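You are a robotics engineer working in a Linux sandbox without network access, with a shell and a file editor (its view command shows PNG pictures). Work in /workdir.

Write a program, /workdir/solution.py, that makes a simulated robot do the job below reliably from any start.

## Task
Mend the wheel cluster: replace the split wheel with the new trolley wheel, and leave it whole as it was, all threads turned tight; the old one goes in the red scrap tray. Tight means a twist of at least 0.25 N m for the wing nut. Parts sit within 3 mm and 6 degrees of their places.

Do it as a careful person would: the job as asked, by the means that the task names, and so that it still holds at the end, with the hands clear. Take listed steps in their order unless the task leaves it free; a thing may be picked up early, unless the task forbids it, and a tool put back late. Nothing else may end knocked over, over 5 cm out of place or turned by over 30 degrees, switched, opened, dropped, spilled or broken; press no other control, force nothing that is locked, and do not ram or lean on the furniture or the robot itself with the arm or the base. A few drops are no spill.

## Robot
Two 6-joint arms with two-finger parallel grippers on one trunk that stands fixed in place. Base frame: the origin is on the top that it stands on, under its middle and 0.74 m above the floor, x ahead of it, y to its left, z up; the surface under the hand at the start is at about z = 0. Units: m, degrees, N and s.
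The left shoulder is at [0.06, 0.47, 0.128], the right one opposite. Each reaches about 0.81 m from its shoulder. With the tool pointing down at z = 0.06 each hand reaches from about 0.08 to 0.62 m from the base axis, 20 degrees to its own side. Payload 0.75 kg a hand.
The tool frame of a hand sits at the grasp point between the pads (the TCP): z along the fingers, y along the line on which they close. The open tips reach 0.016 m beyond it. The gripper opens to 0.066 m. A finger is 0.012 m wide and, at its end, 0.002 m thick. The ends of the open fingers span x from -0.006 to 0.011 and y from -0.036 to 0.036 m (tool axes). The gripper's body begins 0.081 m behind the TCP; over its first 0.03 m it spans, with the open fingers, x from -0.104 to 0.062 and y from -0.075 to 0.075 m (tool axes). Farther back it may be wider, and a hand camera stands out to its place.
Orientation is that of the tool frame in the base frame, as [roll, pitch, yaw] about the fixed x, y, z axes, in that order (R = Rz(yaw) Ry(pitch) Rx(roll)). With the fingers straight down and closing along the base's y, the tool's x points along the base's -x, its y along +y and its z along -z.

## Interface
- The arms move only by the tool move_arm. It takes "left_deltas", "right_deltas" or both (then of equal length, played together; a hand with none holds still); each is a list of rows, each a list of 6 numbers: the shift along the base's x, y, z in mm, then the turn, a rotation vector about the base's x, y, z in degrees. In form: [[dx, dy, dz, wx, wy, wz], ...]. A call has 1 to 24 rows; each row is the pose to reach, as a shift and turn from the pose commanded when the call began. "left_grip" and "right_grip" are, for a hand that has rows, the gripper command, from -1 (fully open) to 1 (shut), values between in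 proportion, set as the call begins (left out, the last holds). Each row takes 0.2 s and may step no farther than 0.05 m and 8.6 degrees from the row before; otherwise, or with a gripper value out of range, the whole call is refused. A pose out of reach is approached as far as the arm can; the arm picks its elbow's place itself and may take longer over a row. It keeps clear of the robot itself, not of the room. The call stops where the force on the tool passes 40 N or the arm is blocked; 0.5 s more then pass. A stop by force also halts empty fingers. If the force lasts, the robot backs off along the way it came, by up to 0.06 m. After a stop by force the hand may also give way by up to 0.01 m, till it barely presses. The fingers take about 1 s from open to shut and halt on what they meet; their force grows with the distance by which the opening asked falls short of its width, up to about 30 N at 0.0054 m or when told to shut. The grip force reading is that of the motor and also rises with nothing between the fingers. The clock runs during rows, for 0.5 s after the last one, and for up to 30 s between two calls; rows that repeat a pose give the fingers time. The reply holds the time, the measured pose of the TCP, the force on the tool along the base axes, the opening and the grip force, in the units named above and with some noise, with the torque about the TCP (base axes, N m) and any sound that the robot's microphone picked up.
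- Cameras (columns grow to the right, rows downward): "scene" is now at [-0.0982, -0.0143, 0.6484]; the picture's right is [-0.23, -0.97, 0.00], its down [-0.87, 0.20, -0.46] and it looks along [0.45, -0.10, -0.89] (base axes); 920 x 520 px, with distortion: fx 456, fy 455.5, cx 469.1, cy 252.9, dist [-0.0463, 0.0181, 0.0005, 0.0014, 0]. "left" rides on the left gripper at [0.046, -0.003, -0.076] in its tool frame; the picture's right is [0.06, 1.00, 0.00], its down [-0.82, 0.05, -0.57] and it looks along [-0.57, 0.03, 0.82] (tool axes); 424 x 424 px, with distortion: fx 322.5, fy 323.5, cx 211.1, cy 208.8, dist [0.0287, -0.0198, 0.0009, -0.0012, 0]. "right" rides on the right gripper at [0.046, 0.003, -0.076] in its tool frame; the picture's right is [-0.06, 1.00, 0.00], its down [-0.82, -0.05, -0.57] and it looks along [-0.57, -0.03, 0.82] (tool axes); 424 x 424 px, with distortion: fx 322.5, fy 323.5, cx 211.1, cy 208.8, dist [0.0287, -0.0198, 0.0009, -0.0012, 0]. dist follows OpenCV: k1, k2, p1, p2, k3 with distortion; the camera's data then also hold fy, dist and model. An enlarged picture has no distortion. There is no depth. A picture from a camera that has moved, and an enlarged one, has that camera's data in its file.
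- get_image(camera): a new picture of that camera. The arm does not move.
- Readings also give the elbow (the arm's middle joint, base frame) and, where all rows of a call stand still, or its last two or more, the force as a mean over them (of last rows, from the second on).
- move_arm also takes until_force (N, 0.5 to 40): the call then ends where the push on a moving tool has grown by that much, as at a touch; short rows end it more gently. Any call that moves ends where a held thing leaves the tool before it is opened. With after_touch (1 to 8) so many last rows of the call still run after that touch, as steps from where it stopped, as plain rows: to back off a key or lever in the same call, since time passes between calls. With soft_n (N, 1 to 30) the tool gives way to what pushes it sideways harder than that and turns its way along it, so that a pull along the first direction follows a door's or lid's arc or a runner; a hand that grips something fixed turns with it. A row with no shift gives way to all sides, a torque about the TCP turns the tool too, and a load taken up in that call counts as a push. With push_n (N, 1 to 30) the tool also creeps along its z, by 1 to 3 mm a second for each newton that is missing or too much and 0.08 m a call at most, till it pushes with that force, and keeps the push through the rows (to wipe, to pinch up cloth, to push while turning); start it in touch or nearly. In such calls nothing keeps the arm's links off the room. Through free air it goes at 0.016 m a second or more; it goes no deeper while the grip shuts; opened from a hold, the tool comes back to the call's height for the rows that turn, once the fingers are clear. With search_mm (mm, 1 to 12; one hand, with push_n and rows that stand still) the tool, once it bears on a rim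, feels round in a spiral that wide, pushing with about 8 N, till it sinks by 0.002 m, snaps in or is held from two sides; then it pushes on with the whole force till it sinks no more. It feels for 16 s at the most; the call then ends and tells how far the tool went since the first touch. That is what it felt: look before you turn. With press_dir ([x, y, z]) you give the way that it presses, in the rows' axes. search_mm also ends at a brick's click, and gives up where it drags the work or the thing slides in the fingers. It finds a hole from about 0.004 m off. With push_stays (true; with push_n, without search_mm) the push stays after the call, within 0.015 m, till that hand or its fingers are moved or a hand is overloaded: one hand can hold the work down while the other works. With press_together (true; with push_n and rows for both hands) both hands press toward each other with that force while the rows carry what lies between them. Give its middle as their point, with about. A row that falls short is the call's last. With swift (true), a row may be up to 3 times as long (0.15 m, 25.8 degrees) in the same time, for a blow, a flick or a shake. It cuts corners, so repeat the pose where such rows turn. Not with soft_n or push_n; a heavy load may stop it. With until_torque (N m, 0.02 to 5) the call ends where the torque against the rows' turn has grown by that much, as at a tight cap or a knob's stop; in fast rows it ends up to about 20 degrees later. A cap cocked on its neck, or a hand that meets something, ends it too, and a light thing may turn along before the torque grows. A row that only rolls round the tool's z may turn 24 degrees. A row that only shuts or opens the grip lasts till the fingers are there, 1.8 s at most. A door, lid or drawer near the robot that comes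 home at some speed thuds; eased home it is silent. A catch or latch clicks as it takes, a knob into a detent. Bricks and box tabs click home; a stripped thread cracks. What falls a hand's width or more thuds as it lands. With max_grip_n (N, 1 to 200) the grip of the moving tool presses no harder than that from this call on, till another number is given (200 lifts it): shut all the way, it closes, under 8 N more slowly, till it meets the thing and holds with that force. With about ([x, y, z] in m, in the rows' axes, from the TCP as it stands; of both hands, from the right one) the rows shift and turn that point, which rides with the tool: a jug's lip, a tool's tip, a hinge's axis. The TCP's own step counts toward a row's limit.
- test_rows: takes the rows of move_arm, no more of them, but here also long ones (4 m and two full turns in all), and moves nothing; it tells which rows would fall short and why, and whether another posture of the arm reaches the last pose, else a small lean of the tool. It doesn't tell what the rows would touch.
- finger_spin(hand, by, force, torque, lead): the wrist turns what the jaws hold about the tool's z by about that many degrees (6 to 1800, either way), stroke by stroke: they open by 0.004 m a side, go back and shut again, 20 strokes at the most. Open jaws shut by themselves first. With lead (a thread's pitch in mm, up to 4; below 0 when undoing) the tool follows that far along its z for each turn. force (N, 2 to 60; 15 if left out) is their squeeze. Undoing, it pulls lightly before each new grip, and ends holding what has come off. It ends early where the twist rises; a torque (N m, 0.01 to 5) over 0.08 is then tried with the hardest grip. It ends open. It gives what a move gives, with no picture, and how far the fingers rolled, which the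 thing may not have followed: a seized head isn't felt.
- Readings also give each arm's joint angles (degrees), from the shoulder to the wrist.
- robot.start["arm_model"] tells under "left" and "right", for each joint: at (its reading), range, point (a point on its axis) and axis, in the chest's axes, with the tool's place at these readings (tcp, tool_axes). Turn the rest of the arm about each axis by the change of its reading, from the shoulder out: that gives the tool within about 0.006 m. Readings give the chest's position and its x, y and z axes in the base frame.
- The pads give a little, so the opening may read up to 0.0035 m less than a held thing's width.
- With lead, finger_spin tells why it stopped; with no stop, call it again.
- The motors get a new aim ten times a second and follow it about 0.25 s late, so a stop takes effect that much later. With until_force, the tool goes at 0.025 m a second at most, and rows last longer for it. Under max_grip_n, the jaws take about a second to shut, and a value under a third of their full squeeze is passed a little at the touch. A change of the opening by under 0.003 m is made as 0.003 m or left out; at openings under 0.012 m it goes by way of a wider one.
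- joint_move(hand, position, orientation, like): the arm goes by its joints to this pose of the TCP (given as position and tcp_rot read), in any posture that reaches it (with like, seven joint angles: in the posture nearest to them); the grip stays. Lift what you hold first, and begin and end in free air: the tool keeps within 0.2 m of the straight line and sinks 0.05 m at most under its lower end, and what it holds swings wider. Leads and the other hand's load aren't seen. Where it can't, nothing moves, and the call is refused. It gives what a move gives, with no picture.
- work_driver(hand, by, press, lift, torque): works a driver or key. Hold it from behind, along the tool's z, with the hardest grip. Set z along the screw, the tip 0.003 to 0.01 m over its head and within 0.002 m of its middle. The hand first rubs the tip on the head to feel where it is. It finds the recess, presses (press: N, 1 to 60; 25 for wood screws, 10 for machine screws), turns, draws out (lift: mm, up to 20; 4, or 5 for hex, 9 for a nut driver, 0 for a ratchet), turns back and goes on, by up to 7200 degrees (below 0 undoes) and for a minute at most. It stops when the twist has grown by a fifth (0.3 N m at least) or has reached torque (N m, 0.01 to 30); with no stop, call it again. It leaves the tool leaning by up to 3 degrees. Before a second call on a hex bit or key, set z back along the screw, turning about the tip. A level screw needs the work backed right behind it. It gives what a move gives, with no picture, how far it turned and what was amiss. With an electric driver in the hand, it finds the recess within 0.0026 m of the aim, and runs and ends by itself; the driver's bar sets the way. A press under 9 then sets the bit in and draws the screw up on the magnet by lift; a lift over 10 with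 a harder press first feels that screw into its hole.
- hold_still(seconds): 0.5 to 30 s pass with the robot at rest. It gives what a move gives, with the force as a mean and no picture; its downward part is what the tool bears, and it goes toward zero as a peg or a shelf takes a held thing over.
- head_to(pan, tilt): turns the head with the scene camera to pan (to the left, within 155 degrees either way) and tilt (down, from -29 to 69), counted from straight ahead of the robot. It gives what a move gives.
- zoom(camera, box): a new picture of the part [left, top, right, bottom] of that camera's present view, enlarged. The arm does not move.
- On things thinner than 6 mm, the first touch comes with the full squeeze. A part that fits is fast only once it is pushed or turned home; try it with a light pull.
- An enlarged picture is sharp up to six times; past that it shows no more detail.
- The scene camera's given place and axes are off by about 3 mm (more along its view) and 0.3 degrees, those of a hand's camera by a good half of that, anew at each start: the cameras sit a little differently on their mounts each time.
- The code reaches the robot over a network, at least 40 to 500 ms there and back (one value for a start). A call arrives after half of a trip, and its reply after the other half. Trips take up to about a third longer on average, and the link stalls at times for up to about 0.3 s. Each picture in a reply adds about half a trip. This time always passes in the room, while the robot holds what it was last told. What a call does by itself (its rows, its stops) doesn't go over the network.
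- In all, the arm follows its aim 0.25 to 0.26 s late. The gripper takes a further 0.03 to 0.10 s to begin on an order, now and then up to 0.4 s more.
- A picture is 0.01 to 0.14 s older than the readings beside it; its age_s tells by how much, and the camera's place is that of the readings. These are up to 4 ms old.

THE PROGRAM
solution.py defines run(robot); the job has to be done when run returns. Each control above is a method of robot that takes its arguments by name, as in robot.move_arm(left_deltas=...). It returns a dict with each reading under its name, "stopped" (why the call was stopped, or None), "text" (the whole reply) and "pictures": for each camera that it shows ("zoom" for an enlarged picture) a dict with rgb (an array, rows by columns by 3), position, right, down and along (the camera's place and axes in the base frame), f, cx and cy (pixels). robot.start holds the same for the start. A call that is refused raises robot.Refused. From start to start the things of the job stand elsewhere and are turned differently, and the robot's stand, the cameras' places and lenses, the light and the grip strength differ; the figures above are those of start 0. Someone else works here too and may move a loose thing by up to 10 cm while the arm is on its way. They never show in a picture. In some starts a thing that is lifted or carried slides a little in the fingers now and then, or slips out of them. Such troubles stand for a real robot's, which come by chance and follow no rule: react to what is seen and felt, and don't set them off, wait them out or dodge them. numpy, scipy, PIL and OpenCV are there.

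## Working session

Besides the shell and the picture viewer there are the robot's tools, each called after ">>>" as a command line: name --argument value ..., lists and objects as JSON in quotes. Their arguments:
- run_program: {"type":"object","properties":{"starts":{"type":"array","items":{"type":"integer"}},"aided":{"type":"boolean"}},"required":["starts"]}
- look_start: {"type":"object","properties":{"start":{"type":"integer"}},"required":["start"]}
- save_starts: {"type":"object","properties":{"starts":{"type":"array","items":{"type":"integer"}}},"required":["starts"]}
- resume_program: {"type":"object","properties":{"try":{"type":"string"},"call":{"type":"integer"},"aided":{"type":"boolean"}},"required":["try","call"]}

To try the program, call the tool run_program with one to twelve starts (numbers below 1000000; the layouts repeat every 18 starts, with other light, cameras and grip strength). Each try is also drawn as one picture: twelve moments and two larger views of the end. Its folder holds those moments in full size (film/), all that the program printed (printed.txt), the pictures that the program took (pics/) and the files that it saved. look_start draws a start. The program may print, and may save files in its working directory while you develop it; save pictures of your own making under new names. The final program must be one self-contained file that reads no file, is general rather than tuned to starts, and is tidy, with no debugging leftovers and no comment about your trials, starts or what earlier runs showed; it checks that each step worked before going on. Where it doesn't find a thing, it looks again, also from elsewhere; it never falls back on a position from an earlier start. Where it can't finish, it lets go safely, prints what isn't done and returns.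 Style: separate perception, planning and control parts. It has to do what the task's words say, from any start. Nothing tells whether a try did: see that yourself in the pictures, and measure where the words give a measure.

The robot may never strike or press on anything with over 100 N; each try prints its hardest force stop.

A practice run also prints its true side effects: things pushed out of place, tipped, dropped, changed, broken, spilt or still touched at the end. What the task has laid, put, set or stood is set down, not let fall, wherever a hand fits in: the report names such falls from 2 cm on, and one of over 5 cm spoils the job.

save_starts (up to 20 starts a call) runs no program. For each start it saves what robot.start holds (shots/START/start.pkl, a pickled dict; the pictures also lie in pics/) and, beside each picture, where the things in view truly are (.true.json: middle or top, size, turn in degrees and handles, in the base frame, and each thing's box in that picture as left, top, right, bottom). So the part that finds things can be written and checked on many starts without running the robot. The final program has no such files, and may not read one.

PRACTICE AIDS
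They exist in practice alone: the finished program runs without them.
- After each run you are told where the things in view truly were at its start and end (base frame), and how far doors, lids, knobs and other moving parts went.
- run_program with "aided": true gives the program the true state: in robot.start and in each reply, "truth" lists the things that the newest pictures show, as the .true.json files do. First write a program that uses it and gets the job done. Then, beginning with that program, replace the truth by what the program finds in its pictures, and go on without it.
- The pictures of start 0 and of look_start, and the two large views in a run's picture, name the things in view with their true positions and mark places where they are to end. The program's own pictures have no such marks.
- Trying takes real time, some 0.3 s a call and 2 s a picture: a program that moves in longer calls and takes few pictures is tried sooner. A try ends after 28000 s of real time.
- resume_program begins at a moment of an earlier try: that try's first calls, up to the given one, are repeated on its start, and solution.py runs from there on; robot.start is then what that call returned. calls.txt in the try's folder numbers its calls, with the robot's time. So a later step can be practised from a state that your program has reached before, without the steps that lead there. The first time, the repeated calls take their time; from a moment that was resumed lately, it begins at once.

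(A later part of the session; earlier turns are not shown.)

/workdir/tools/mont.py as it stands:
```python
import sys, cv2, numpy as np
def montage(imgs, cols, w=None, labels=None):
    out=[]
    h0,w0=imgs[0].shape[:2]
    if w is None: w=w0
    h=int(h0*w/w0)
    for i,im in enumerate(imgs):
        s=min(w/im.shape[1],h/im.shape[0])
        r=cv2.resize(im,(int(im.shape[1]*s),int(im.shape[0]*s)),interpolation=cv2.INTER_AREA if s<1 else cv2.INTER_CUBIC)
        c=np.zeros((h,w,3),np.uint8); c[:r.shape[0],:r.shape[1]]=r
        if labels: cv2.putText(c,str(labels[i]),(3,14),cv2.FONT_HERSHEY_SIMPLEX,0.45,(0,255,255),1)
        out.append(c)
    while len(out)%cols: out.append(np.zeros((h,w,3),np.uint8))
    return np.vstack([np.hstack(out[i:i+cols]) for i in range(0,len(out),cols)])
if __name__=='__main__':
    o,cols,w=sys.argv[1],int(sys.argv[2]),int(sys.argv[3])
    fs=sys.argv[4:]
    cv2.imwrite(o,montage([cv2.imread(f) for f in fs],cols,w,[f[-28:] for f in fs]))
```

```bash
cd /workdir; ls -la src dev tools; wc -l src/*; cat src/a_geometry.py src/b_parts.py
```

```text
dev:
total 17556
drwxr-xr-x  3 agent agent     4096 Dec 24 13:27 .
drwxr-xr-x 10 agent agent     4096 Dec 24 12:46 ..
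drwxr-xr-x  2 agent agent     4096 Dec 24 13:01 __pycache__
-rw-r--r--  1 agent agent     1296 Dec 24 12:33 an1.py
-rw-r--r--  1 agent agent     1081 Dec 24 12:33 an2.py
-rw-r--r--  1 agent agent      884 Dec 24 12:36 an3.py
-rw-r--r--  1 agent agent     4169 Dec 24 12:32 ba1.py
-rw-r--r--  1 agent agent     2709 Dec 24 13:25 ba2.py
-rw-r--r--  1 agent agent     1956 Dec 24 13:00 base.py
-rw-r--r--  1 agent agent     8690 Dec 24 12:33 cal003.pkl
-rw-r--r--  1 agent agent 17867439 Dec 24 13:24 cal008.pkl
-rw-r--r--  1 agent agent      511 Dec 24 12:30 cam.py
-rw-r--r--  1 agent agent     1222 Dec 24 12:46 dbg.py
-rw-r--r--  1 agent agent     3473 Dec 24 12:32 ef.py
-rw-r--r--  1 agent agent     1925 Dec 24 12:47 exp.py
-rw-r--r--  1 agent agent     2472 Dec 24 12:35 fing.py
-rw-r--r--  1 agent agent     1261 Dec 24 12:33 kin.py
-rw-r--r--  1 agent agent     1283 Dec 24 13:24 ov1.py
-rw-r--r--  1 agent agent     1503 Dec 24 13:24 ov2.py
-rw-r--r--  1 agent agent      347 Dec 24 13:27 ov3.py
-rw-r--r--  1 agent agent     1288 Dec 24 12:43 rect.py
-rw-r--r--  1 agent agent     1653 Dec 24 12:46 t1.py
-rw-r--r--  1 agent agent      541 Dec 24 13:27 t2.py
-rw-r--r--  1 agent agent      941 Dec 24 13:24 v8.py

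src:
total 48
drwxr-xr-x  2 agent agent 4096 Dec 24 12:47 .
drwxr-xr-x 10 agent agent 4096 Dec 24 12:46 ..
-rw-r--r--  1 agent agent 3063 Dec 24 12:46 a_geometry.py
-rw-r--r--  1 agent agent 4574 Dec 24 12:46 b_parts.py
-rw-r--r--  1 agent agent 9872 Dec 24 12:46 c_perception.py
-rw-r--r--  1 agent agent 4997 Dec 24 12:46 d_arm_model.py
-rw-r--r--  1 agent agent 7288 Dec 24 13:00 f_control.py

tools:
total 16
drwxr-xr-x  3 agent agent 4096 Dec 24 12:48 .
drwxr-xr-x 10 agent agent 4096 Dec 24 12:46 ..
drwxr-xr-x  2 agent agent 4096 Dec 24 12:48 __pycache__
-rw-r--r--  1 agent agent  877 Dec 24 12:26 mont.py
  102 src/a_geometry.py
  103 src/b_parts.py
  190 src/c_perception.py
  109 src/d_arm_model.py
  169 src/f_control.py
  673 total
"""Mend the wheel cluster: exchange the split wheel for the new one.

The wing nuts and the star plate are taken off and laid on the table, the split wheel goes to
the scrap tray, the new wheel goes on its axle, and plate and nuts are put back and tightened.

Parts of this file:
  geometry     rigid frames
  part models  the shapes of the parts, as stacks of convex solids
  perception   fits those shapes to the edges in a picture; finds things on the table
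  arm model    kinematics, and the calibration of true against read poses
  planning     which arm, which heading of the hand, where to lay things down
  control      friction-compensated motion of one arm
  the job      the steps, each with its check

Lengths are in metres and angles in degrees, unless a name says otherwise.
"""
import itertools
from collections import namedtuple

import cv2
import numpy as np
from scipy.optimize import least_squares
from scipy.spatial.transform import Rotation

MM = 1e-3
inv = np.linalg.inv
norm = np.linalg.norm


class Trouble(Exception):
    """A step could not be done."""


# ======================================================================== geometry

def frame(rotation=None, origin=(0, 0, 0)):
    pose = np.eye(4)
    if rotation is not None:
        pose[:3, :3] = rotation
    pose[:3, 3] = origin
    return pose


def level(x=0.0, y=0.0, z=0.0, yaw=0.0):
    """An upright frame."""
    c, s = np.cos(np.radians(yaw)), np.sin(np.radians(yaw))
    return frame([[c, -s, 0], [s, c, 0], [0, 0, 1]], (x, y, z))


def rotation_by(vector):
    """The rotation matrix of a rotation vector in radians."""
    return cv2.Rodrigues(np.asarray(vector, float))[0]


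def nudge(step):
    """The frame of a 6-vector: a shift and a rotation vector in radians."""
    return frame(rotation_by(step[3:]), step[:3])


def gap(goal, pose):
    """The shift and the rotation vector (radians) from pose to goal, in their parent's axes."""
    turn = Rotation.from_matrix(goal[:3, :3] @ pose[:3, :3].T).as_rotvec()
    return np.r_[goal[:3, 3] - pose[:3, 3], turn]


def carry(pose, points):
    return np.asarray(points) @ pose[:3, :3].T + pose[:3, 3]


def raised(pose, height):
    return level(z=height) @ pose


def heading(pose):
    return np.degrees(np.arctan2(pose[1, 0], pose[0, 0]))


def bearing(vector):
    return np.degrees(np.arctan2(vector[1], vector[0]))


def lean(pose):
    """The angle between a frame's z and the vertical."""
    return np.degrees(np.arccos(np.clip(pose[2, 2], -1, 1)))


def upright(pose):
    return level(*pose[:3, 3], heading(pose))


def wrap(angle, period=360.0):
    return (angle + period / 2) % period - period / 2


def spread(shift_mm, turn_deg):
    """Standard deviations of a pose as a 6-vector, from one or three numbers of each kind."""
    return np.r_[np.ones(3) * shift_mm * MM, np.radians(np.ones(3) * turn_deg)]


def pointing_down(place, yaw):
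    """A tool pose with the fingers down and the hand's camera on the side that yaw names."""
    return level(*place, yaw) @ np.diag([1.0, -1.0, -1.0, 1.0])


# ===================================================================== part models
# A shape is a list of convex solids, those that hide others first. A solid's tone is how it
# should look (warmth, lightness); only solids marked as traced have edges that are fitted.

Solid = namedtuple("Solid", "points tone traced")

TONES = {
    "table": (0.0, 0.0), "wood": (0.20, -0.08), "blue": (-0.32, -0.16), "brass": (0.36, -0.12),
    "steel": (0.0, -0.02), "tyre": (-0.04, -0.10), "orange": (0.48, -0.12),
    "worn tyre": (0.02, -0.26), "worn hub": (0.22, -0.26), "black": (0.0, -0.36),
    "bore": (0.22, -0.40), "red": (0.36, -0.18),
}

STUD_CIRCLE = 0.060
STUD_BEARINGS = (180.0, 60.0, -60.0)
STUD_TOP = 0.076
BOARD_HALF = np.array([0.090, 0.100])
WHEEL_SEAT, WHEEL_RADIUS, WHEEL_HEIGHT = 0.033, 0.030, 0.028
PLATE_SEAT, PLATE_RADIUS, KNOB_WIDTH = 0.062, 0.076, 0.024
NUT_SEAT, NUT_SPAN, NUT_HUB = 0.065, 0.038, 0.016
TRAY_HALF, TRAY_FLOOR, TRAY_RIM = 0.065, 0.004, 0.030
FINGER_REACH, FULL_OPENING = 0.0165, 0.066


def solid(points_mm, tone, traced=True):
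    return Solid(np.asarray(points_mm, float) * MM, np.array(TONES[tone]), traced)


def lathe(profile_mm, tone, traced=True, at=(0, 0)):
    """A solid of revolution from (radius, height) pairs."""
    angles = np.linspace(0, 2 * np.pi, 48, endpoint=False)
    return solid([(at[0] + r * np.cos(a), at[1] + r * np.sin(a), z)
                  for r, z in profile_mm for a in angles], tone, traced)


def moved(shape, pose):
    return [part._replace(points=carry(pose, part.points)) for part in shape]


def backdrop(shape):
    """The shape as something that only hides or lies behind what is fitted."""
    return [part._replace(traced=False) for part in shape]


def stud_frame(index, z=0.0):
    """The frame of an axle in the cluster's frame, with x pointing outward."""
    return level(yaw=STUD_BEARINGS[index]) @ level(x=STUD_CIRCLE, z=z)


def nut_shape(on_stud=False):
    """The wing nut; the origin is under its hub and the wings lie along y."""
    wing = [(7, 3.5), (13.2, 4.5), (18.8, 13.5), (19, 15), (17.6, 18.4), (15.6, 19.9), (13.4, 20),
            (11, 18.6), (7, 11)]
    shape = [solid([(x, side * r, z) for r, z in wing for x in (-1.4, 1.4)], "brass")
             for side in (1, -1)]
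    if on_stud:
        shape.append(lathe([(3, 11.1)], "steel"))
    return shape + [lathe([(4.1, 11)], "bore"), lathe([(8, 0), (8, 11)], "brass")]


def plate_shape(holes=True):
    """The star plate; the origin is under its knob and its holes lie at STUD_BEARINGS."""
    edge = [(8, 19.8), (66, 12.9), (70, 11.6), (73, 9.2), (75, 5.8), (75.7, 2.5)]
    arm = solid([(x, side * y, z) for x, y in edge for side in (1, -1) for z in (0, 3)], "blue")
    shape = [lathe([(12, 3), (12, 19), (10.5, 21)], "black")]
    for index in range(3 if holes else 0):
        shape += moved([lathe([(3.6, 3)], "black", False)], stud_frame(index))
    shape.append(lathe([(26, 0), (26, 3)], "blue", False))
    for angle in STUD_BEARINGS:
        shape += moved([arm], level(yaw=angle))
    return shape


def wheel_shape(split=False):
    """A wheel; the origin is under its bore."""
    hub, tyre = ("worn hub", "worn tyre") if split else ("orange", "tyre")
    profile = [(25, 1.5), (28.6, 3.6), (30, 7), (30, 21), (28.6, 24.4), (25, 26.5)]
    return [lathe([(6.0, 27.2)], "bore"), lathe([(10.5, 28)], hub, False),
            lathe([(20, 26.4)], hub), lathe(profile, tyre, not split)]


def board_shape():
    """The board with the carrier on it; the origin is on the table under the carrier's middle."""
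    x, y = BOARD_HALF / MM
    ticks = np.linspace(-1, 1, 9)
    rim = [(x * s, y * t) for s in (1, -1) for t in ticks] + [(x * t, y * s) for s in (1, -1) for t in ticks]
    carrier = backdrop(moved(plate_shape(holes=False)[1:], level(z=0.029)))
    screws = [lathe([(3.4, 14.8)], "steel", at=(78 * s, 88 * t)) for s in (1, -1) for t in (1, -1)]
    return carrier + screws + [solid([(a, b, z) for a, b in rim for z in (1, 12)], "wood")]


def finger_shape(opening):
    """Both fingers in the tool's frame, as the hand's camera sees them."""
    half, tip = opening / 2 / MM, FINGER_REACH / MM
    shape = []
    for side in (1, -1):
        blade = [(x, side * (half + out), tip - back) for back in (0, 62)
                 for x in (8.8 + 0.25 * back, -1.4 - 0.169 * back) for out in (0, 1 + 0.24 * back)]
        knuckle = [(x, side * (half + out), z) for x in (-12, 28) for out in (1, 40) for z in (-50, -62)]
        shape += [solid(knuckle, "black", False), solid(blade, "black")]
    return shape
```

```bash
cd /workdir; cat src/c_perception.py src/d_arm_model.py
```

```text
# ====================================================================== perception

Edges = namedtuple("Edges", "points normals cues")
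Fit = namedtuple("Fit", "pose covariance support count")


class Picture:
    """An undistorted picture with the maps that edges are sought in."""

    def __init__(self, data):
        self.focal = np.array([data["f"], data.get("fy", data["f"])], float)
        self.centre = np.array([data["cx"], data["cy"]], float)
        rgb = np.asarray(data["rgb"], np.float32)
        self.height, self.width = rgb.shape[:2]
        if data.get("dist") is not None:
            lens = np.array([[self.focal[0], 0, self.centre[0]],
                             [0, self.focal[1], self.centre[1]], [0, 0, 1]])
            maps = cv2.initUndistortRectifyMap(lens, np.array(data["dist"], float), None, lens,
                                               (self.width, self.height), cv2.CV_32FC1)
            rgb = cv2.remap(rgb, *maps, cv2.INTER_LINEAR, borderMode=cv2.BORDER_REPLICATE)
        axes = Rotation.from_matrix(np.column_stack([data["right"], data["down"], data["along"]]))
        self.pose = frame(axes.as_matrix(), data["position"])
        self.rgb = cv2.GaussianBlur(rgb, (0, 0), 0.6)
        total = self.rgb.sum(2) + 25
        self.tones = np.dstack([(self.rgb[..., 0] - self.rgb[..., 2]) / total, 0.2 * np.log(total)])

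    def pixels(self, points):
        """Where points that are given in the camera's frame lie in the picture."""
        return points[..., :2] / np.maximum(points[..., 2:], 1e-3) * self.focal + self.centre

    def project(self, points):
        return self.pixels(carry(inv(self.pose), points))

    def holds(self, pixels, margin=3):
        return ((pixels > margin) & (pixels < [self.width - 1 - margin, self.height - 1 - margin])).all(-1)

    def on_plane(self, pixel, z):
        ray = self.pose[:3, :3] @ np.r_[(np.asarray(pixel) - self.centre) / self.focal, 1]
        return self.pose[:3, 3] + ray * (z - self.pose[2, 3]) / ray[2]

    def scale_at(self, point):
        """Pixels per metre."""
        return self.focal[0] / norm(point - self.pose[:3, 3])


def sample(image, pixels):
    pixels = np.asarray(pixels, np.float32)
    return cv2.remap(image, pixels[..., 0], pixels[..., 1], cv2.INTER_LINEAR,
                     borderMode=cv2.BORDER_REPLICATE)


def draw(picture, solids):
    """A map of which solid shows in each pixel (-1: none), and the solids' outlines."""
    labels = np.full((picture.height, picture.width), -1, np.int16)
    to_camera, outlines = inv(picture.pose), {}
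    for index in reversed(range(len(solids))):
        seen = carry(to_camera, solids[index].points)
        ahead = seen[:, 2] > 0.012
        if ahead.sum() < 3:
            continue
        pixels = picture.pixels(seen[ahead])
        hull = cv2.convexHull(pixels.astype(np.float32), returnPoints=False).ravel()
        cv2.fillConvexPoly(labels, np.round(pixels[hull] * 16).astype(np.int32), index, shift=4)
        outlines[index] = solids[index].points[ahead][hull], pixels[hull]
    return labels, outlines


def visible_edges(picture, shape, pose, front=(), behind=(), spacing=4.0):
    """Points along the outlines of the shape that should show, in the shape's own frame."""
    solids = backdrop(front) + moved(shape, pose) + backdrop(behind)
    labels, outlines = draw(picture, solids)
    tones = np.array([part.tone for part in solids] + [TONES["table"]])
    found = [(np.zeros((0, 3)), np.zeros((0, 2)), np.zeros((0, 2)))]
    for index, (corners, pixels) in outlines.items():
        if not solids[index].traced:
            continue
        sides = np.roll(pixels, -1, 0) - pixels
        lengths = np.clip(norm(sides, axis=1), 1e-6, 400)
        ends = np.cumsum(lengths)
        count = int(np.clip(ends[-1] / spacing, 12, 400))
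        along = (np.arange(count) + 0.5) * ends[-1] / count
        side = np.searchsorted(ends, along)
        share = 1 - (ends[side] - along) / lengths[side]
        points = corners[side] + share[:, None] * (np.roll(corners, -1, 0) - corners)[side]
        spots = picture.project(points)
        normals = sides[side][:, ::-1] * [1, -1]
        normals /= norm(normals, axis=1, keepdims=True) + 1e-9
        keep = picture.holds(spots, 4)
        points, spots, normals = points[keep], spots[keep], normals[keep]
        inner, outer, clear = (labels[tuple(np.round(spots + d * normals).astype(int).T[::-1])]
                               for d in (-1.2, 1.7, 3.4))
        cues = tones[index] - tones[outer]
        keep = ((inner == index) & ((outer > index) | (outer < 0)) & ((clear > index) | (clear < 0))
                & (norm(cues, axis=1) > 0.075))
        found.append((points[keep], normals[keep], cues[keep]))
    points, normals, cues = (np.vstack(column) for column in zip(*found))
    return Edges(carry(inv(pose), points), normals, cues)


def edge_strength(step, cues):
    """How much of the expected step in tone there is, from -1 to 1."""
    size = norm(cues, axis=-1)
    return np.clip((step * cues).sum(-1) / size / (0.05 + 0.2 * size), -1, 1)


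def find_edges(picture, edges, pose, reach):
    """Each point's nearest edge of the expected kind along its normal, and whether it has one."""
    spots = picture.project(carry(pose, edges.points))

    def profile(image, offsets):
        return sample(image, spots[:, None] + offsets[..., None] * edges.normals[:, None])

    offsets = np.arange(-reach - 1.5, reach + 1.6, 0.5)
    tones = profile(picture.tones, offsets[None])
    steps, offsets = tones[:, :-6] - tones[:, 6:], offsets[3:-3]
    size = norm(edges.cues, axis=1)[:, None]
    score = np.minimum((steps * edges.cues[:, None]).sum(-1) / size, 1.2 * size)
    best = np.argmax(score * np.exp(-0.5 * (offsets / reach) ** 2), axis=1)
    good = edge_strength(steps[np.arange(len(best)), best], edges.cues) > 0.35
    fine = np.arange(-2, 2.1, 0.5)
    colours = profile(picture.rgb, offsets[best][:, None] + fine)
    ramp = (colours * (colours[:, :1] - colours[:, -1:])).sum(2)
    weights = np.maximum(-np.diff(ramp), 0) ** 2
    shift = offsets[best] + weights @ (fine[:-1] + 0.25) / (weights.sum(1) + 1e-9)
    return spots + shift[:, None] * edges.normals, good


def refine(picture, shape, pose, prior, sigma, front=(), behind=(), reaches=(7, 5, 3, 2, 2)):
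    """Fit a shape's pose to the picture's edges. sigma is the prior's spread in its own axes."""
    covariance, errors, good = np.diag(sigma ** 2), np.zeros(0), np.zeros(0, bool)
    for reach in reaches:
        edges = visible_edges(picture, shape, pose, front, behind)
        if len(edges.points) < 12:
            return Fit(pose, covariance, 0.0, 0)
        targets, good = find_edges(picture, edges, pose, reach)
        for _ in range(4):
            to_camera = inv(picture.pose) @ pose
            seen = carry(to_camera, edges.points)
            errors = ((targets - picture.pixels(seen)) * edges.normals).sum(1)
            pull = edges.normals * picture.focal / seen[:, 2:]
            pull = np.c_[pull, -(pull * seen[:, :2]).sum(1) / seen[:, 2]] @ to_camera[:3, :3]
            slopes = np.c_[pull, np.cross(edges.points, pull)]
            noise = 0.45 * reach
            weights = good / (1 + (errors / (0.3 * reach)) ** 2) / noise ** 2
            covariance = inv(slopes.T @ (slopes * weights[:, None]) + np.diag(sigma ** -2.0))
            off_prior = gap(inv(prior) @ pose, np.eye(4))
            pose = pose @ nudge(covariance @ (slopes.T @ (weights * errors) - off_prior / sigma ** 2))
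    matched = good & (np.abs(errors) < 1.2)
    return Fit(pose, covariance, matched.mean(), int(matched.sum()))


def rough_poses(picture, shape, guesses, reach, front=(), behind=(), keep=3):
    """Slide each guess over the picture by up to reach (metres); return the best matches."""
    scale = picture.scale_at(guesses[0][:3, 3])
    stride = max(2.0, reach * scale / 28)
    blurred = cv2.GaussianBlur(picture.tones, (0, 0), 0.7 * stride)
    slope = np.stack(np.gradient(blurred, axis=(1, 0)), axis=2) * -2.5 * stride
    ticks = np.arange(-np.ceil(reach * scale / stride), np.ceil(reach * scale / stride) + 1) * stride
    shifts = np.stack(np.meshgrid(ticks, ticks), -1).reshape(-1, 2)
    matches = []
    for guess in guesses:
        edges = visible_edges(picture, shape, guess, front, behind)
        edges = Edges(*(column[::1 + len(column) // 160] for column in edges))
        if len(edges.points) < 12:
            continue
        points = carry(guess, edges.points)
        spots = np.round(picture.project(points)[None] + shifts[:, None]).astype(int)
        inside = picture.holds(spots, 0)
        spots[~inside] = 0
        steps = (slope[spots[..., 1], spots[..., 0]] * edges.normals[..., None]).sum(2)
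        scores = (edge_strength(steps, edges.cues) * inside).mean(1)
        depth = np.median(carry(inv(picture.pose), points)[:, 2])
        for _ in range(2):
            best = shifts[np.argmax(scores)]
            shift = picture.pose[:3, :2] @ (best / picture.focal) * depth
            matches.append((scores.max(), frame(origin=shift) @ guess))
            scores[norm(shifts - best, axis=1) < 4 * stride] = -1
    return [pose for _, pose in sorted(matches, key=lambda match: -match[0])[:keep]]


def locate(picture, shape, prior, sigma, reach, turns=(0,), front=(), behind=(), keep=3):
    """Search for a shape round a prior pose, also turned about its z; return the best fit."""
    guesses = [prior @ level(yaw=turn) for turn in turns]
    fits = [Fit(prior, np.diag(sigma ** 2), 0.0, 0)]
    for start in rough_poses(picture, shape, guesses, reach, front, behind, keep):
        anchor = min(guesses, key=lambda guess: norm(gap(guess, start)[3:]))
        fits.append(refine(picture, shape, start, anchor, sigma, front, behind))
    return max(fits, key=lambda fit: fit.count * fit.support)


# ======================================================================= arm model

class Chain:
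    """The nominal kinematics of an arm: the poses that its readings and commands speak of."""

    def __init__(self, start, hand):
        model = start["arm_model"][hand]
        self.used = [i for i, (low, high) in enumerate(model["range"]) if low < high]
        chest = frame(np.transpose(start["chest axes"]), start["chest position"])
        self.rest = np.array(model["at"])[self.used]
        self.limits = np.array(model["range"])[self.used]
        self.points = carry(chest, np.array(model["point"])[self.used])
        axes = np.array(model["axis"])[self.used] @ chest[:3, :3].T
        self.axes = axes / norm(axes, axis=1, keepdims=True)
        tool_axes = Rotation.from_matrix(np.transpose(model["tool_axes"])).as_matrix()
        self.tool = chest @ frame(tool_axes, model["tcp"])
        self.shoulder = self.points[1]

    def links(self, joints):
        """The tool's pose, and a point on each joint's axis and its direction."""
        pose, points, axes = np.eye(4), [], []
        for point, axis, turn in zip(self.points, self.axes, np.radians(joints - self.rest)):
            points.append(carry(pose, point))
            axes.append(pose[:3, :3] @ axis)
            rotation = rotation_by(axis * turn)
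            pose = pose @ frame(rotation, point - rotation @ point)
        return pose @ self.tool, np.array(points), np.array(axes)

    def pose(self, joints):
        return self.links(joints)[0]

    def jacobian(self, joints):
        pose, points, axes = self.links(joints)
        return np.vstack([np.cross(axes, pose[:3, 3] - points).T, axes.T])

    def levers(self, joints):
        """How far the weight of the arm hangs out from the shoulder and from the elbow."""
        _, points, _ = self.links(joints)
        upper, fore = points[2] - points[1], points[4] - points[2]
        outward = (upper + fore)[:2] / norm((upper + fore)[:2])
        return np.array([1.7 * upper[:2] @ outward + fore[:2] @ outward, fore[:2] @ outward])

    def solve(self, goal, joints, forward=None):
        """The joints near the given ones that put the tool at goal, or as near as it gets."""
        joints = np.array(joints, float)
        for _ in range(40):
            error = gap(goal, (forward or self.pose)(joints))
            if norm(error) < 1e-5:
                break
            jacobian = self.jacobian(joints)
            step = np.degrees(np.linalg.solve(jacobian.T @ jacobian + 1e-5 * np.eye(6), jacobian.T @ error))
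            joints += step / max(1, np.abs(step[:5]).max() / 20)
            joints[2] = max(joints[2], self.limits[2, 0] + 2)
        return joints


class Calibration:
    """Where the tool and its camera truly are for given joint readings.

    The unknowns are six joint offsets, the flex of shoulder and elbow, the place of the arm's
    foot and the camera's place on its mount. They are fitted to views of the cluster, whose
    frame thereby becomes the world's, and to views of the fingers.
    """

    SIGMA = np.r_[np.radians([3, 3, 3, 4, 4, 3, 1.5, 1.5]), spread(8, 0.2), spread(2, 0.3)]

    def __init__(self, chain, mount):
        self.chain, self.given_mount = chain, mount
        self.values = np.zeros(len(self.SIGMA))
        self.views, self.finger_views = [], []

    def tool(self, joints, values=None):
        values = self.values if values is None else values
        offsets = values[:6].copy()
        offsets[1:3] += values[6:8] * self.chain.levers(joints)
        return nudge(values[8:14]) @ self.chain.pose(joints + np.degrees(offsets))

    def mount(self, values=None):
        return nudge((self.values if values is None else values)[14:]) @ self.given_mount

    def camera(self, joints, values=None):
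        return self.tool(joints, values) @ self.mount(values)

    def add_view(self, joints, seen, covariance, cluster):
        """seen: the cluster's pose in the camera's frame."""
        floor = np.diag(spread(0.2, 0.06) ** 2)
        self.views.append((joints, seen, np.linalg.cholesky(inv(covariance + floor)).T, cluster))
        self._solve()

    def add_fingers(self, seen, covariance):
        """seen: the tool's pose in the camera's frame."""
        floor = np.diag(spread(0.3, 0.4) ** 2)
        self.finger_views.append((seen, np.linalg.cholesky(inv(covariance + floor)).T))
        self._solve()

    def _solve(self):
        def misfit(scaled):
            values = scaled * self.SIGMA
            rows = [scaled]
            for joints, seen, weight, cluster in self.views:
                rows.append(weight @ gap(inv(self.camera(joints, values) @ seen) @ cluster, np.eye(4)))
            for seen, weight in self.finger_views:
                rows.append(weight @ gap(self.mount(values) @ seen, np.eye(4)))
            return np.concatenate(rows)

        result = least_squares(misfit, self.values / self.SIGMA, max_nfev=4)
        self.values = result.x * self.SIGMA
```

```bash
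cd /workdir; cat src/f_control.py dev/base.py dev/exp.py dev/dbg.py
```

```text
# ========================================================================= control

class Link:
    """The robot's controls, with the latest readings kept at hand."""

    def __init__(self, robot):
        self.robot, self.readings = robot, robot.start

    def call(self, control, **arguments):
        reply = getattr(self.robot, control)(**arguments)
        if "left_position" in reply:
            self.readings = reply
        return reply

    def picture(self, camera, box=None):
        if box is None:
            return Picture(self.call("get_image", camera=camera)["pictures"][camera])
        return Picture(self.call("zoom", camera=camera, box=[int(v) for v in box])["pictures"]["zoom"])


class Arm:
    """Moves one hand to true poses, leading each joint by its sag and its friction."""

    STIFFNESS = np.array([2.2, 1.45, 2.9, 0.4, 1.9, 0.2])      # N m per degree
    SAG = np.array([2.7, 0.58])                                # degrees per metre of lever

    def __init__(self, link, hand):
        self.link, self.hand = link, hand
        start = link.robot.start
        self.chain = Chain(start, hand)
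        mount = inv(self.read_pose) @ Picture(start["pictures"][hand]).pose
        self.calibration = Calibration(self.chain, mount)
        self.aim = self.read_pose
        self.bias = np.zeros(6)
        self.friction = np.array([0.14, 1.12, 0.45, 0.1, 0.11, 0.2])

    # ---- state

    def reading(self, name):
        return np.array(self.link.readings[f"{self.hand}_{name}"])

    @property
    def read_pose(self):
        rotation = Rotation.from_euler("xyz", self.reading("tcp_rot"), degrees=True)
        return frame(rotation.as_matrix(), self.reading("position"))

    @property
    def joints(self):
        return self.chain.solve(self.read_pose, self.reading("joint angles")[self.chain.used])

    @property
    def tool(self):
        return self.calibration.tool(self.joints)

    @property
    def opening(self):
        return float(self.reading("opening"))

    def look(self):
        """A picture from the hand's camera, placed by the calibration."""
        picture = self.link.picture(self.hand)
        picture.pose = self.calibration.camera(self.joints)
        return picture

    def fingers(self):
        return moved(finger_shape(self.opening), self.tool)

    def joints_for(self, goal, near=None):
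        joints = self.chain.solve(goal, self.joints if near is None else near, self.calibration.tool)
        joints[5] = wrap(joints[5])
        return joints

    # ---- commands

    def holding_aim(self, joints):
        """The joint command under which the arm rests at these joints."""
        sag = np.zeros(6)
        sag[1:3] = self.SAG * self.chain.levers(joints)
        return joints - sag + self.bias

    def anchor(self):
        """Give an absolute command, so that the commanded pose is known. In free air only."""
        aim = self.chain.pose(self.holding_aim(self.joints))
        angles = Rotation.from_matrix(aim[:3, :3]).as_euler("xyz", degrees=True)
        self.link.call("joint_move", hand=self.hand, position=aim[:3, 3].tolist(),
                       orientation=angles.tolist(), like=self.reading("joint angles").tolist())
        self.aim = aim

    def send(self, rows, opening=None, **options):
        """One call of move_arm. Returns why the arm was stopped, or None."""
        if opening is not None:
            options[f"{self.hand}_grip"] = float(np.clip(1 - 2 * opening / FULL_OPENING, -1, 1))
        options[f"{self.hand}_deltas"] = np.array(rows, float).tolist()
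        stopped = self.link.call("move_arm", **options)["stopped"]
        if stopped:
            self.aim = self.chain.pose(self.holding_aim(self.joints))
        return stopped

    def play(self, aims, opening=None, **options):
        """Send commanded poses as rows, in as many calls as it takes."""
        while aims:
            rows = [gap(aim, self.aim) * np.repeat([1 / MM, 180 / np.pi], 3) for aim in aims[:24]]
            rows = list(itertools.takewhile(lambda row: norm(row[3:]) < 170, rows))
            stopped = self.send(rows, opening, **options)
            if stopped:
                return stopped
            self.aim, aims = aims[len(rows) - 1], aims[len(rows):]
        return None

    def path(self, goal, pace):
        """Joints along the straight line to goal."""
        start, end = self.joints, self.joints_for(goal)
        origin = self.tool[:3, 3]
        count = int(np.ceil(max(norm(goal[:3, 3] - origin) / pace, abs(end - start)[5] / 7,
                                np.degrees(norm(gap(goal, self.tool)[3:])) / 7,
                                abs((end - start)[5] - self.spin_sign * (end - start)[0]) / 7, 1e-3)))
        path = []
        for share in np.arange(1, count + 1) / count:
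            joints = start + share * (end - start)
            pose = frame(self.calibration.tool(joints)[:3, :3], origin + share * (goal[:3, 3] - origin))
            path.append(self.chain.solve(pose, joints, self.calibration.tool))
        return path

    @property
    def spin_sign(self):
        return -np.sign(self.chain.axes[0, 2] * self.chain.axes[5, 2])

    def move(self, goal, pace=0.03, opening=None, press=0.0, free=True, **options):
        """Go straight to goal, pace metres a row, and at the end press down with press newtons."""
        path, before, lead, aims = self.path(goal, pace), self.joints, np.zeros(6), []
        for joints in path:
            lead = np.clip(lead + (joints - before) / 0.05, -1, 1)
            aims.append(self.holding_aim(joints) + lead * self.friction)
            before = joints
        push = self.chain.jacobian(before)[2] * -press / self.STIFFNESS
        aims += [aims[-1] + push] * 2 + [self.holding_aim(before) + push]
        stopped = self.play([self.chain.pose(aim) for aim in aims], opening, **options)
        if free and not stopped:
            error = np.clip(self.joints - before, -0.6, 0.6) * (np.abs(lead) == 1)
            self.bias -= 0.5 * error
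            self.friction = np.maximum(self.friction - 0.15 * lead * error, 0.05)
        return stopped

    def settle(self, goal, within=0.5 * MM, tries=6, **options):
        """Move, and correct until the tool is that near. Returns the distance left."""
        for _ in range(tries):
            self.move(goal, **options)
            error = gap(goal, self.tool)[:3] * [1, 1, 0.6]
            if norm(error) < within:
                break
        return norm(error)

    def grip(self, opening, force=200):
        self.play([self.aim], opening, max_grip_n=force)
        return self.opening

    def roll(self, angle, rise=0.0, wait=0, pace=22.5, opening=None, **options):
        """Turn the last joint alone to an angle, after so many rows of waiting."""
        joints = self.joints
        turn = angle + self.bias[5] - self.chain.solve(self.aim, joints)[5]
        count = int(np.ceil(abs(turn) / pace + 1e-6))
        shares = np.r_[np.zeros(wait), np.arange(1, count + 1) / count]
        rows = [[0, 0, rise * share / MM, *(-self.aim[:3, 2] * turn * share)] for share in shares]
        stopped = self.send(rows, opening, **options)
        if not stopped:
            self.aim = raised(self.aim, rise) @ level(yaw=-turn)
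        return stopped
import numpy as np, pickle, os
from scipy.spatial.transform import Rotation as Rot
def Rz(a): return Rot.from_euler('z',a,degrees=True).as_matrix()
DOWN=np.diag([-1.,1.,-1.])
class Rec:
    """logs calls; replay=(run, n): answers the first n calls (all kinds) from that run's log"""
    def __init__(s,robot,replay=None):
        import glob
        s.r=robot; s.Refused=robot.Refused; s.start=robot.start; s.queue=[]
        if replay:
            old=pickle.load(open(glob.glob(f'/workdir/runs/{replay[0]}*/log.pkl')[0],'rb'))
            s.start=old[0][2]; s.queue=old[1:replay[1]+1]
        s.log=[('start',{},s.start)]; s.last=s.start
    def __getattr__(s,n):
        def f(**k):
            if s.queue:
                n0,k0,o=s.queue.pop(0)
                assert n0==n,('replay differs',len(s.log),n0,n)
                if not s.queue: print('--- live from here')
            else: o=getattr(s.r,n)(**k)
            s.log.append((n,k,o))
            if 'left_position' in o: s.last=o
            return o
        return f
    def save(s,name='log.pkl'): pickle.dump(s.log,open(name,'wb'))
def pose(r,h): return np.array(r[h+'_position']), Rot.from_euler('xyz',r[h+'_tcp_rot'],degrees=True).as_matrix()
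def rel(rb,h,d,w,grip=None,step=0.03,hold=0,**kw):
    d=np.array(d,float); w=np.array(w,float)
    n=int(max(1,np.ceil(np.linalg.norm(d)/step),np.ceil(np.linalg.norm(w)/8.0)))
    k=int(np.ceil((n+hold)/24))
    for j in range(k):
        m=int(np.ceil(n/k))
        rows=[list(np.r_[d*1000,w]/k*(i+1)/m) for i in range(m)]
        if j==k-1: rows+= [rows[-1]]*min(hold,24-m)
        a={h+'_deltas':rows}
        if grip is not None: a[h+'_grip']=grip
        r=rb.move_arm(**a,**kw)
        if r['stopped']: print('stopped',r['stopped']); break
    return r
def goto(rb,h,p,R,it=1,**kw):
    for i in range(it):
        p0,R0=pose(rb.last,h)
        r=rel(rb,h,np.array(p)-p0,Rot.from_matrix(R@R0.T).as_rotvec(degrees=True),**kw)
    return r
import sys; sys.path.insert(0,'/workdir/dev')
from dbg import *
from base import Rec
globals().update({k:v for k,v in load_src('f').items() if not k.startswith('__')})
def full_shape(nuts=(0,1,2),plate=True,wheels=(0,1,2),split=True):
    shape=[]
    for i in nuts: shape+=moved(nut_shape(True),level(*stud_frame(i,NUT_SEAT)[:3,3]))
    if plate: shape+=moved(plate_shape(False),level(z=PLATE_SEAT))
    for i in wheels: shape+=moved(wheel_shape(i==0 and split),stud_frame(i,WHEEL_SEAT))
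    return shape+board_shape()
def see(arm,C,shape,first=False):
    pic=arm.look()
    if first:
        f=locate(pic,finger_shape(.066),arm.tool,spread(2,.3),.006); arm.calibration.add_fingers(inv(pic.pose)@f.pose,f.covariance); pic.pose=arm.calibration.camera(arm.joints)
        f=locate(pic,shape,C,spread(20,5),.045,(-6,0,6),arm.fingers())
    else: f=refine(pic,shape,C,C,spread(3,1),arm.fingers())
    e=gap(f.pose,C); arm.calibration.add_view(arm.joints,inv(pic.pose)@f.pose,f.covariance,C)
    print('see %.2f %d'%(f.support,f.count),e[:3]*1000,np.degrees(e[3:]))
    pic.pose=arm.calibration.camera(arm.joints)
    return pic
def calib(arm,C,shape,yaws=(180,120,60)):
    for i,y in enumerate(yaws):
        p=C[:3,3]+level(yaw=y)[:3,0]*.06+[0,0,.16 if i==0 else .13]
        arm.settle(pointing_down(p,y),within=.003,tries=2); see(arm,C,shape,i==0)
def show(arm,tag,o=None):
    t=arm.tool; o=o or arm.link.readings; h=arm.hand
    print(tag,'t',o['time'],'tcp',t[:3,3]*1000,'yaw %.1f lean %.2f'%(heading(t),np.degrees(np.arccos(-t[2,2]))),'open %.1f'%(arm.opening*1000),'gf',o[h+'_gripper_force'],'F',o[h+'_contact_force'],'M',o[h+'_moment'],'j6 %.1f'%arm.joints[5],o['stopped'],[(k,v) for k,v in o.items() if not k.startswith(('left','right','chest','head')) and k not in('text','pictures','truth','time','stopped')])
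def tr(o,name): return [(t['centre'],t['yaw'],t['tilt']) for t in o.get('truth',[]) if t['name']==name]
import sys,glob,pickle; sys.path.insert(0,'/workdir/tools')
from mont import montage
import numpy as np
np.set_printoptions(precision=2,suppress=True,linewidth=190)
def load_src(upto='z'):
    g={}
    for f in sorted(glob.glob('/workdir/src/*.py')):
        if f.split('/')[-1][0]<=upto: exec(compile(open(f).read(),f,'exec'),g)
    return g
def overlay(g,pic,shape,pose,front=(),behind=(),sc=2,img=None):
    import cv2
    if img is None: img=cv2.resize((255*(pic.rgb[:,:,::-1]/255)**.75).astype(np.uint8),None,fx=sc,fy=sc,interpolation=cv2.INTER_CUBIC)
    e=g['visible_edges'](pic,shape,pose,front,behind)
    if len(e.points)==0: return img
    t,good=g['find_edges'](pic,e,pose,2); uv=pic.project(g['carry'](pose,e.points)); ok=good&(np.abs(((t-uv)*e.normals).sum(1))<1.2)
    for u,o in zip(uv,ok): cv2.circle(img,(int((u[0]+.5)*sc*8-4),int((u[1]+.5)*sc*8-4)),7,(0,255,0) if o else (0,0,255),-1,cv2.LINE_AA,3)
    return img
def views(run,cam='left'):
    log=pickle.load(open(glob.glob(f'/workdir/runs/{run}*/log.pkl')[0],'rb')); out=[]
    for n,k,o in log:
        if 'left_opening' in o: last=o
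        if n=='get_image' and cam in o['pictures']: out.append((o['pictures'][cam],last))
    return log[0][2],out
```

```bash
cd /workdir; cat solution.py; ls runs; cat dev/v8.py; cat tools/mont.py; cat runs/008_start6/calls.txt | head -5; wc -l runs/008_start6/calls.txt; ls runs/008_start6; ls runs/011_start108/ runs/011_start108/pics
```

```text
import sys; sys.path.insert(0,'/workdir/dev')
from exp import *
def run(robot):
    rb=Rec(robot); link=Link(rb); L,R=Arm(link,'left'),Arm(link,'right')
    try:
        for a,s in ((L,1),(R,-1)):
            a.anchor(); t=a.tool; a.move(pointing_down([.27,t[1,3],.28],180),pace=.04); a.move(pointing_down([.27,s*.46,.29],180),pace=.04); show(a,'rest')
        link.call('head_to',pan=0,tilt=62); link.picture('scene')
        for p,y in (([.095,-.04,.022],157),([.095,-.04,.022],67),([.095,-.04,.022],110),([.105,.011,.022],186),([.105,.011,.022],96),([.105,.011,.022],6),([.062,.105,.022],240),([.118,-.275,.026],240),([.118,-.275,.026],150),([.118,-.275,.026],60),([.18,.065,.055],180),([.2,.1,.16],180)):
            row=gap(pointing_down(p,y),R.aim)*np.repeat([1000,180/np.pi],3)
            o=rb.test_rows(right_deltas=[row.tolist()]); print(p,y,{k:v for k,v in o.items() if k not in('truth','pictures')})
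    finally: rb.save()
002_start0
003_start6
004_start6
005_start6
006_start6
007_start6
008_start6
009_start6
010_start6
011_start108
011_start109
011_start110
011_start111
011_start112
011_start113
011_start114
011_start115
011_start116
011_start117
011_start118
011_start119
import sys; sys.path.insert(0,'/workdir/dev')
from exp import *
import cv2
log=pickle.load(open('/workdir/runs/008_start6/log.pkl','rb'))
class Fake:
    start=log[0][2]
link=Link(Fake); L=Arm(link,'left'); C=level(.24,.065)
V,L.calibration.values=pickle.load(open('/workdir/dev/cal008.pkl','rb'))
def pic(j):
    p=Picture(V[j][1]); p.pose=L.calibration.camera(V[j][2]); return p
def tool(j): return L.calibration.tool(V[j][2])
def fing(j): return moved(finger_shape(V[j][3]),tool(j))
def outl(p,solids,centre,half,sc=5):
    c=np.round(p.project(np.array(centre,float))).astype(int)
    M=np.array([[sc,0,(half-c[0])*sc],[0,sc,(half-c[1])*sc]],float)
    img=cv2.warpAffine((255*(p.rgb[:,:,::-1]/255)**.6).astype(np.uint8),M,(2*half*sc,2*half*sc),flags=cv2.INTER_CUBIC)
    for i,(pts,px) in draw(p,solids)[1].items():
        cv2.polylines(img,[np.round((px*sc+M[:,2])*16).astype(np.int32)],True,(0,255,0),1,cv2.LINE_AA,4)
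    return img
import sys, cv2, numpy as np
def montage(imgs, cols, w=None, labels=None):
    out=[]
    h0,w0=imgs[0].shape[:2]
    if w is None: w=w0
    h=int(h0*w/w0)
    for i,im in enumerate(imgs):
        s=min(w/im.shape[1],h/im.shape[0])
        r=cv2.resize(im,(int(im.shape[1]*s),int(im.shape[0]*s)),interpolation=cv2.INTER_AREA if s<1 else cv2.INTER_CUBIC)
        c=np.zeros((h,w,3),np.uint8); c[:r.shape[0],:r.shape[1]]=r
        if labels: cv2.putText(c,str(labels[i]),(3,14),cv2.FONT_HERSHEY_SIMPLEX,0.45,(0,255,255),1)
        out.append(c)
    while len(out)%cols: out.append(np.zeros((h,w,3),np.uint8))
    return np.vstack([np.hstack(out[i:i+cols]) for i in range(0,len(out),cols)])
if __name__=='__main__':
    o,cols,w=sys.argv[1],int(sys.argv[2]),int(sys.argv[3])
    fs=sys.argv[4:]
    cv2.imwrite(o,montage([cv2.imread(f) for f in fs],cols,w,[f[-28:] for f in fs]))
1 0.8 s joint_move
2 1.6 s joint_move
3 4.2 s move_arm
4 6.6 s move_arm
5 6.7 s get_image
255 runs/008_start6/calls.txt
calls.txt
film
film.png
log.pkl
pics
printed.txt
solution.py
runs/011_start108/:
calls.txt
film
film.png
log.pkl
pics
printed.txt
solution.py

runs/011_start108/pics:
000_left.json
000_left.png
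000_right.json
000_right.png
000_scene.json
000_scene.png
010_scene.json
010_scene.png
```

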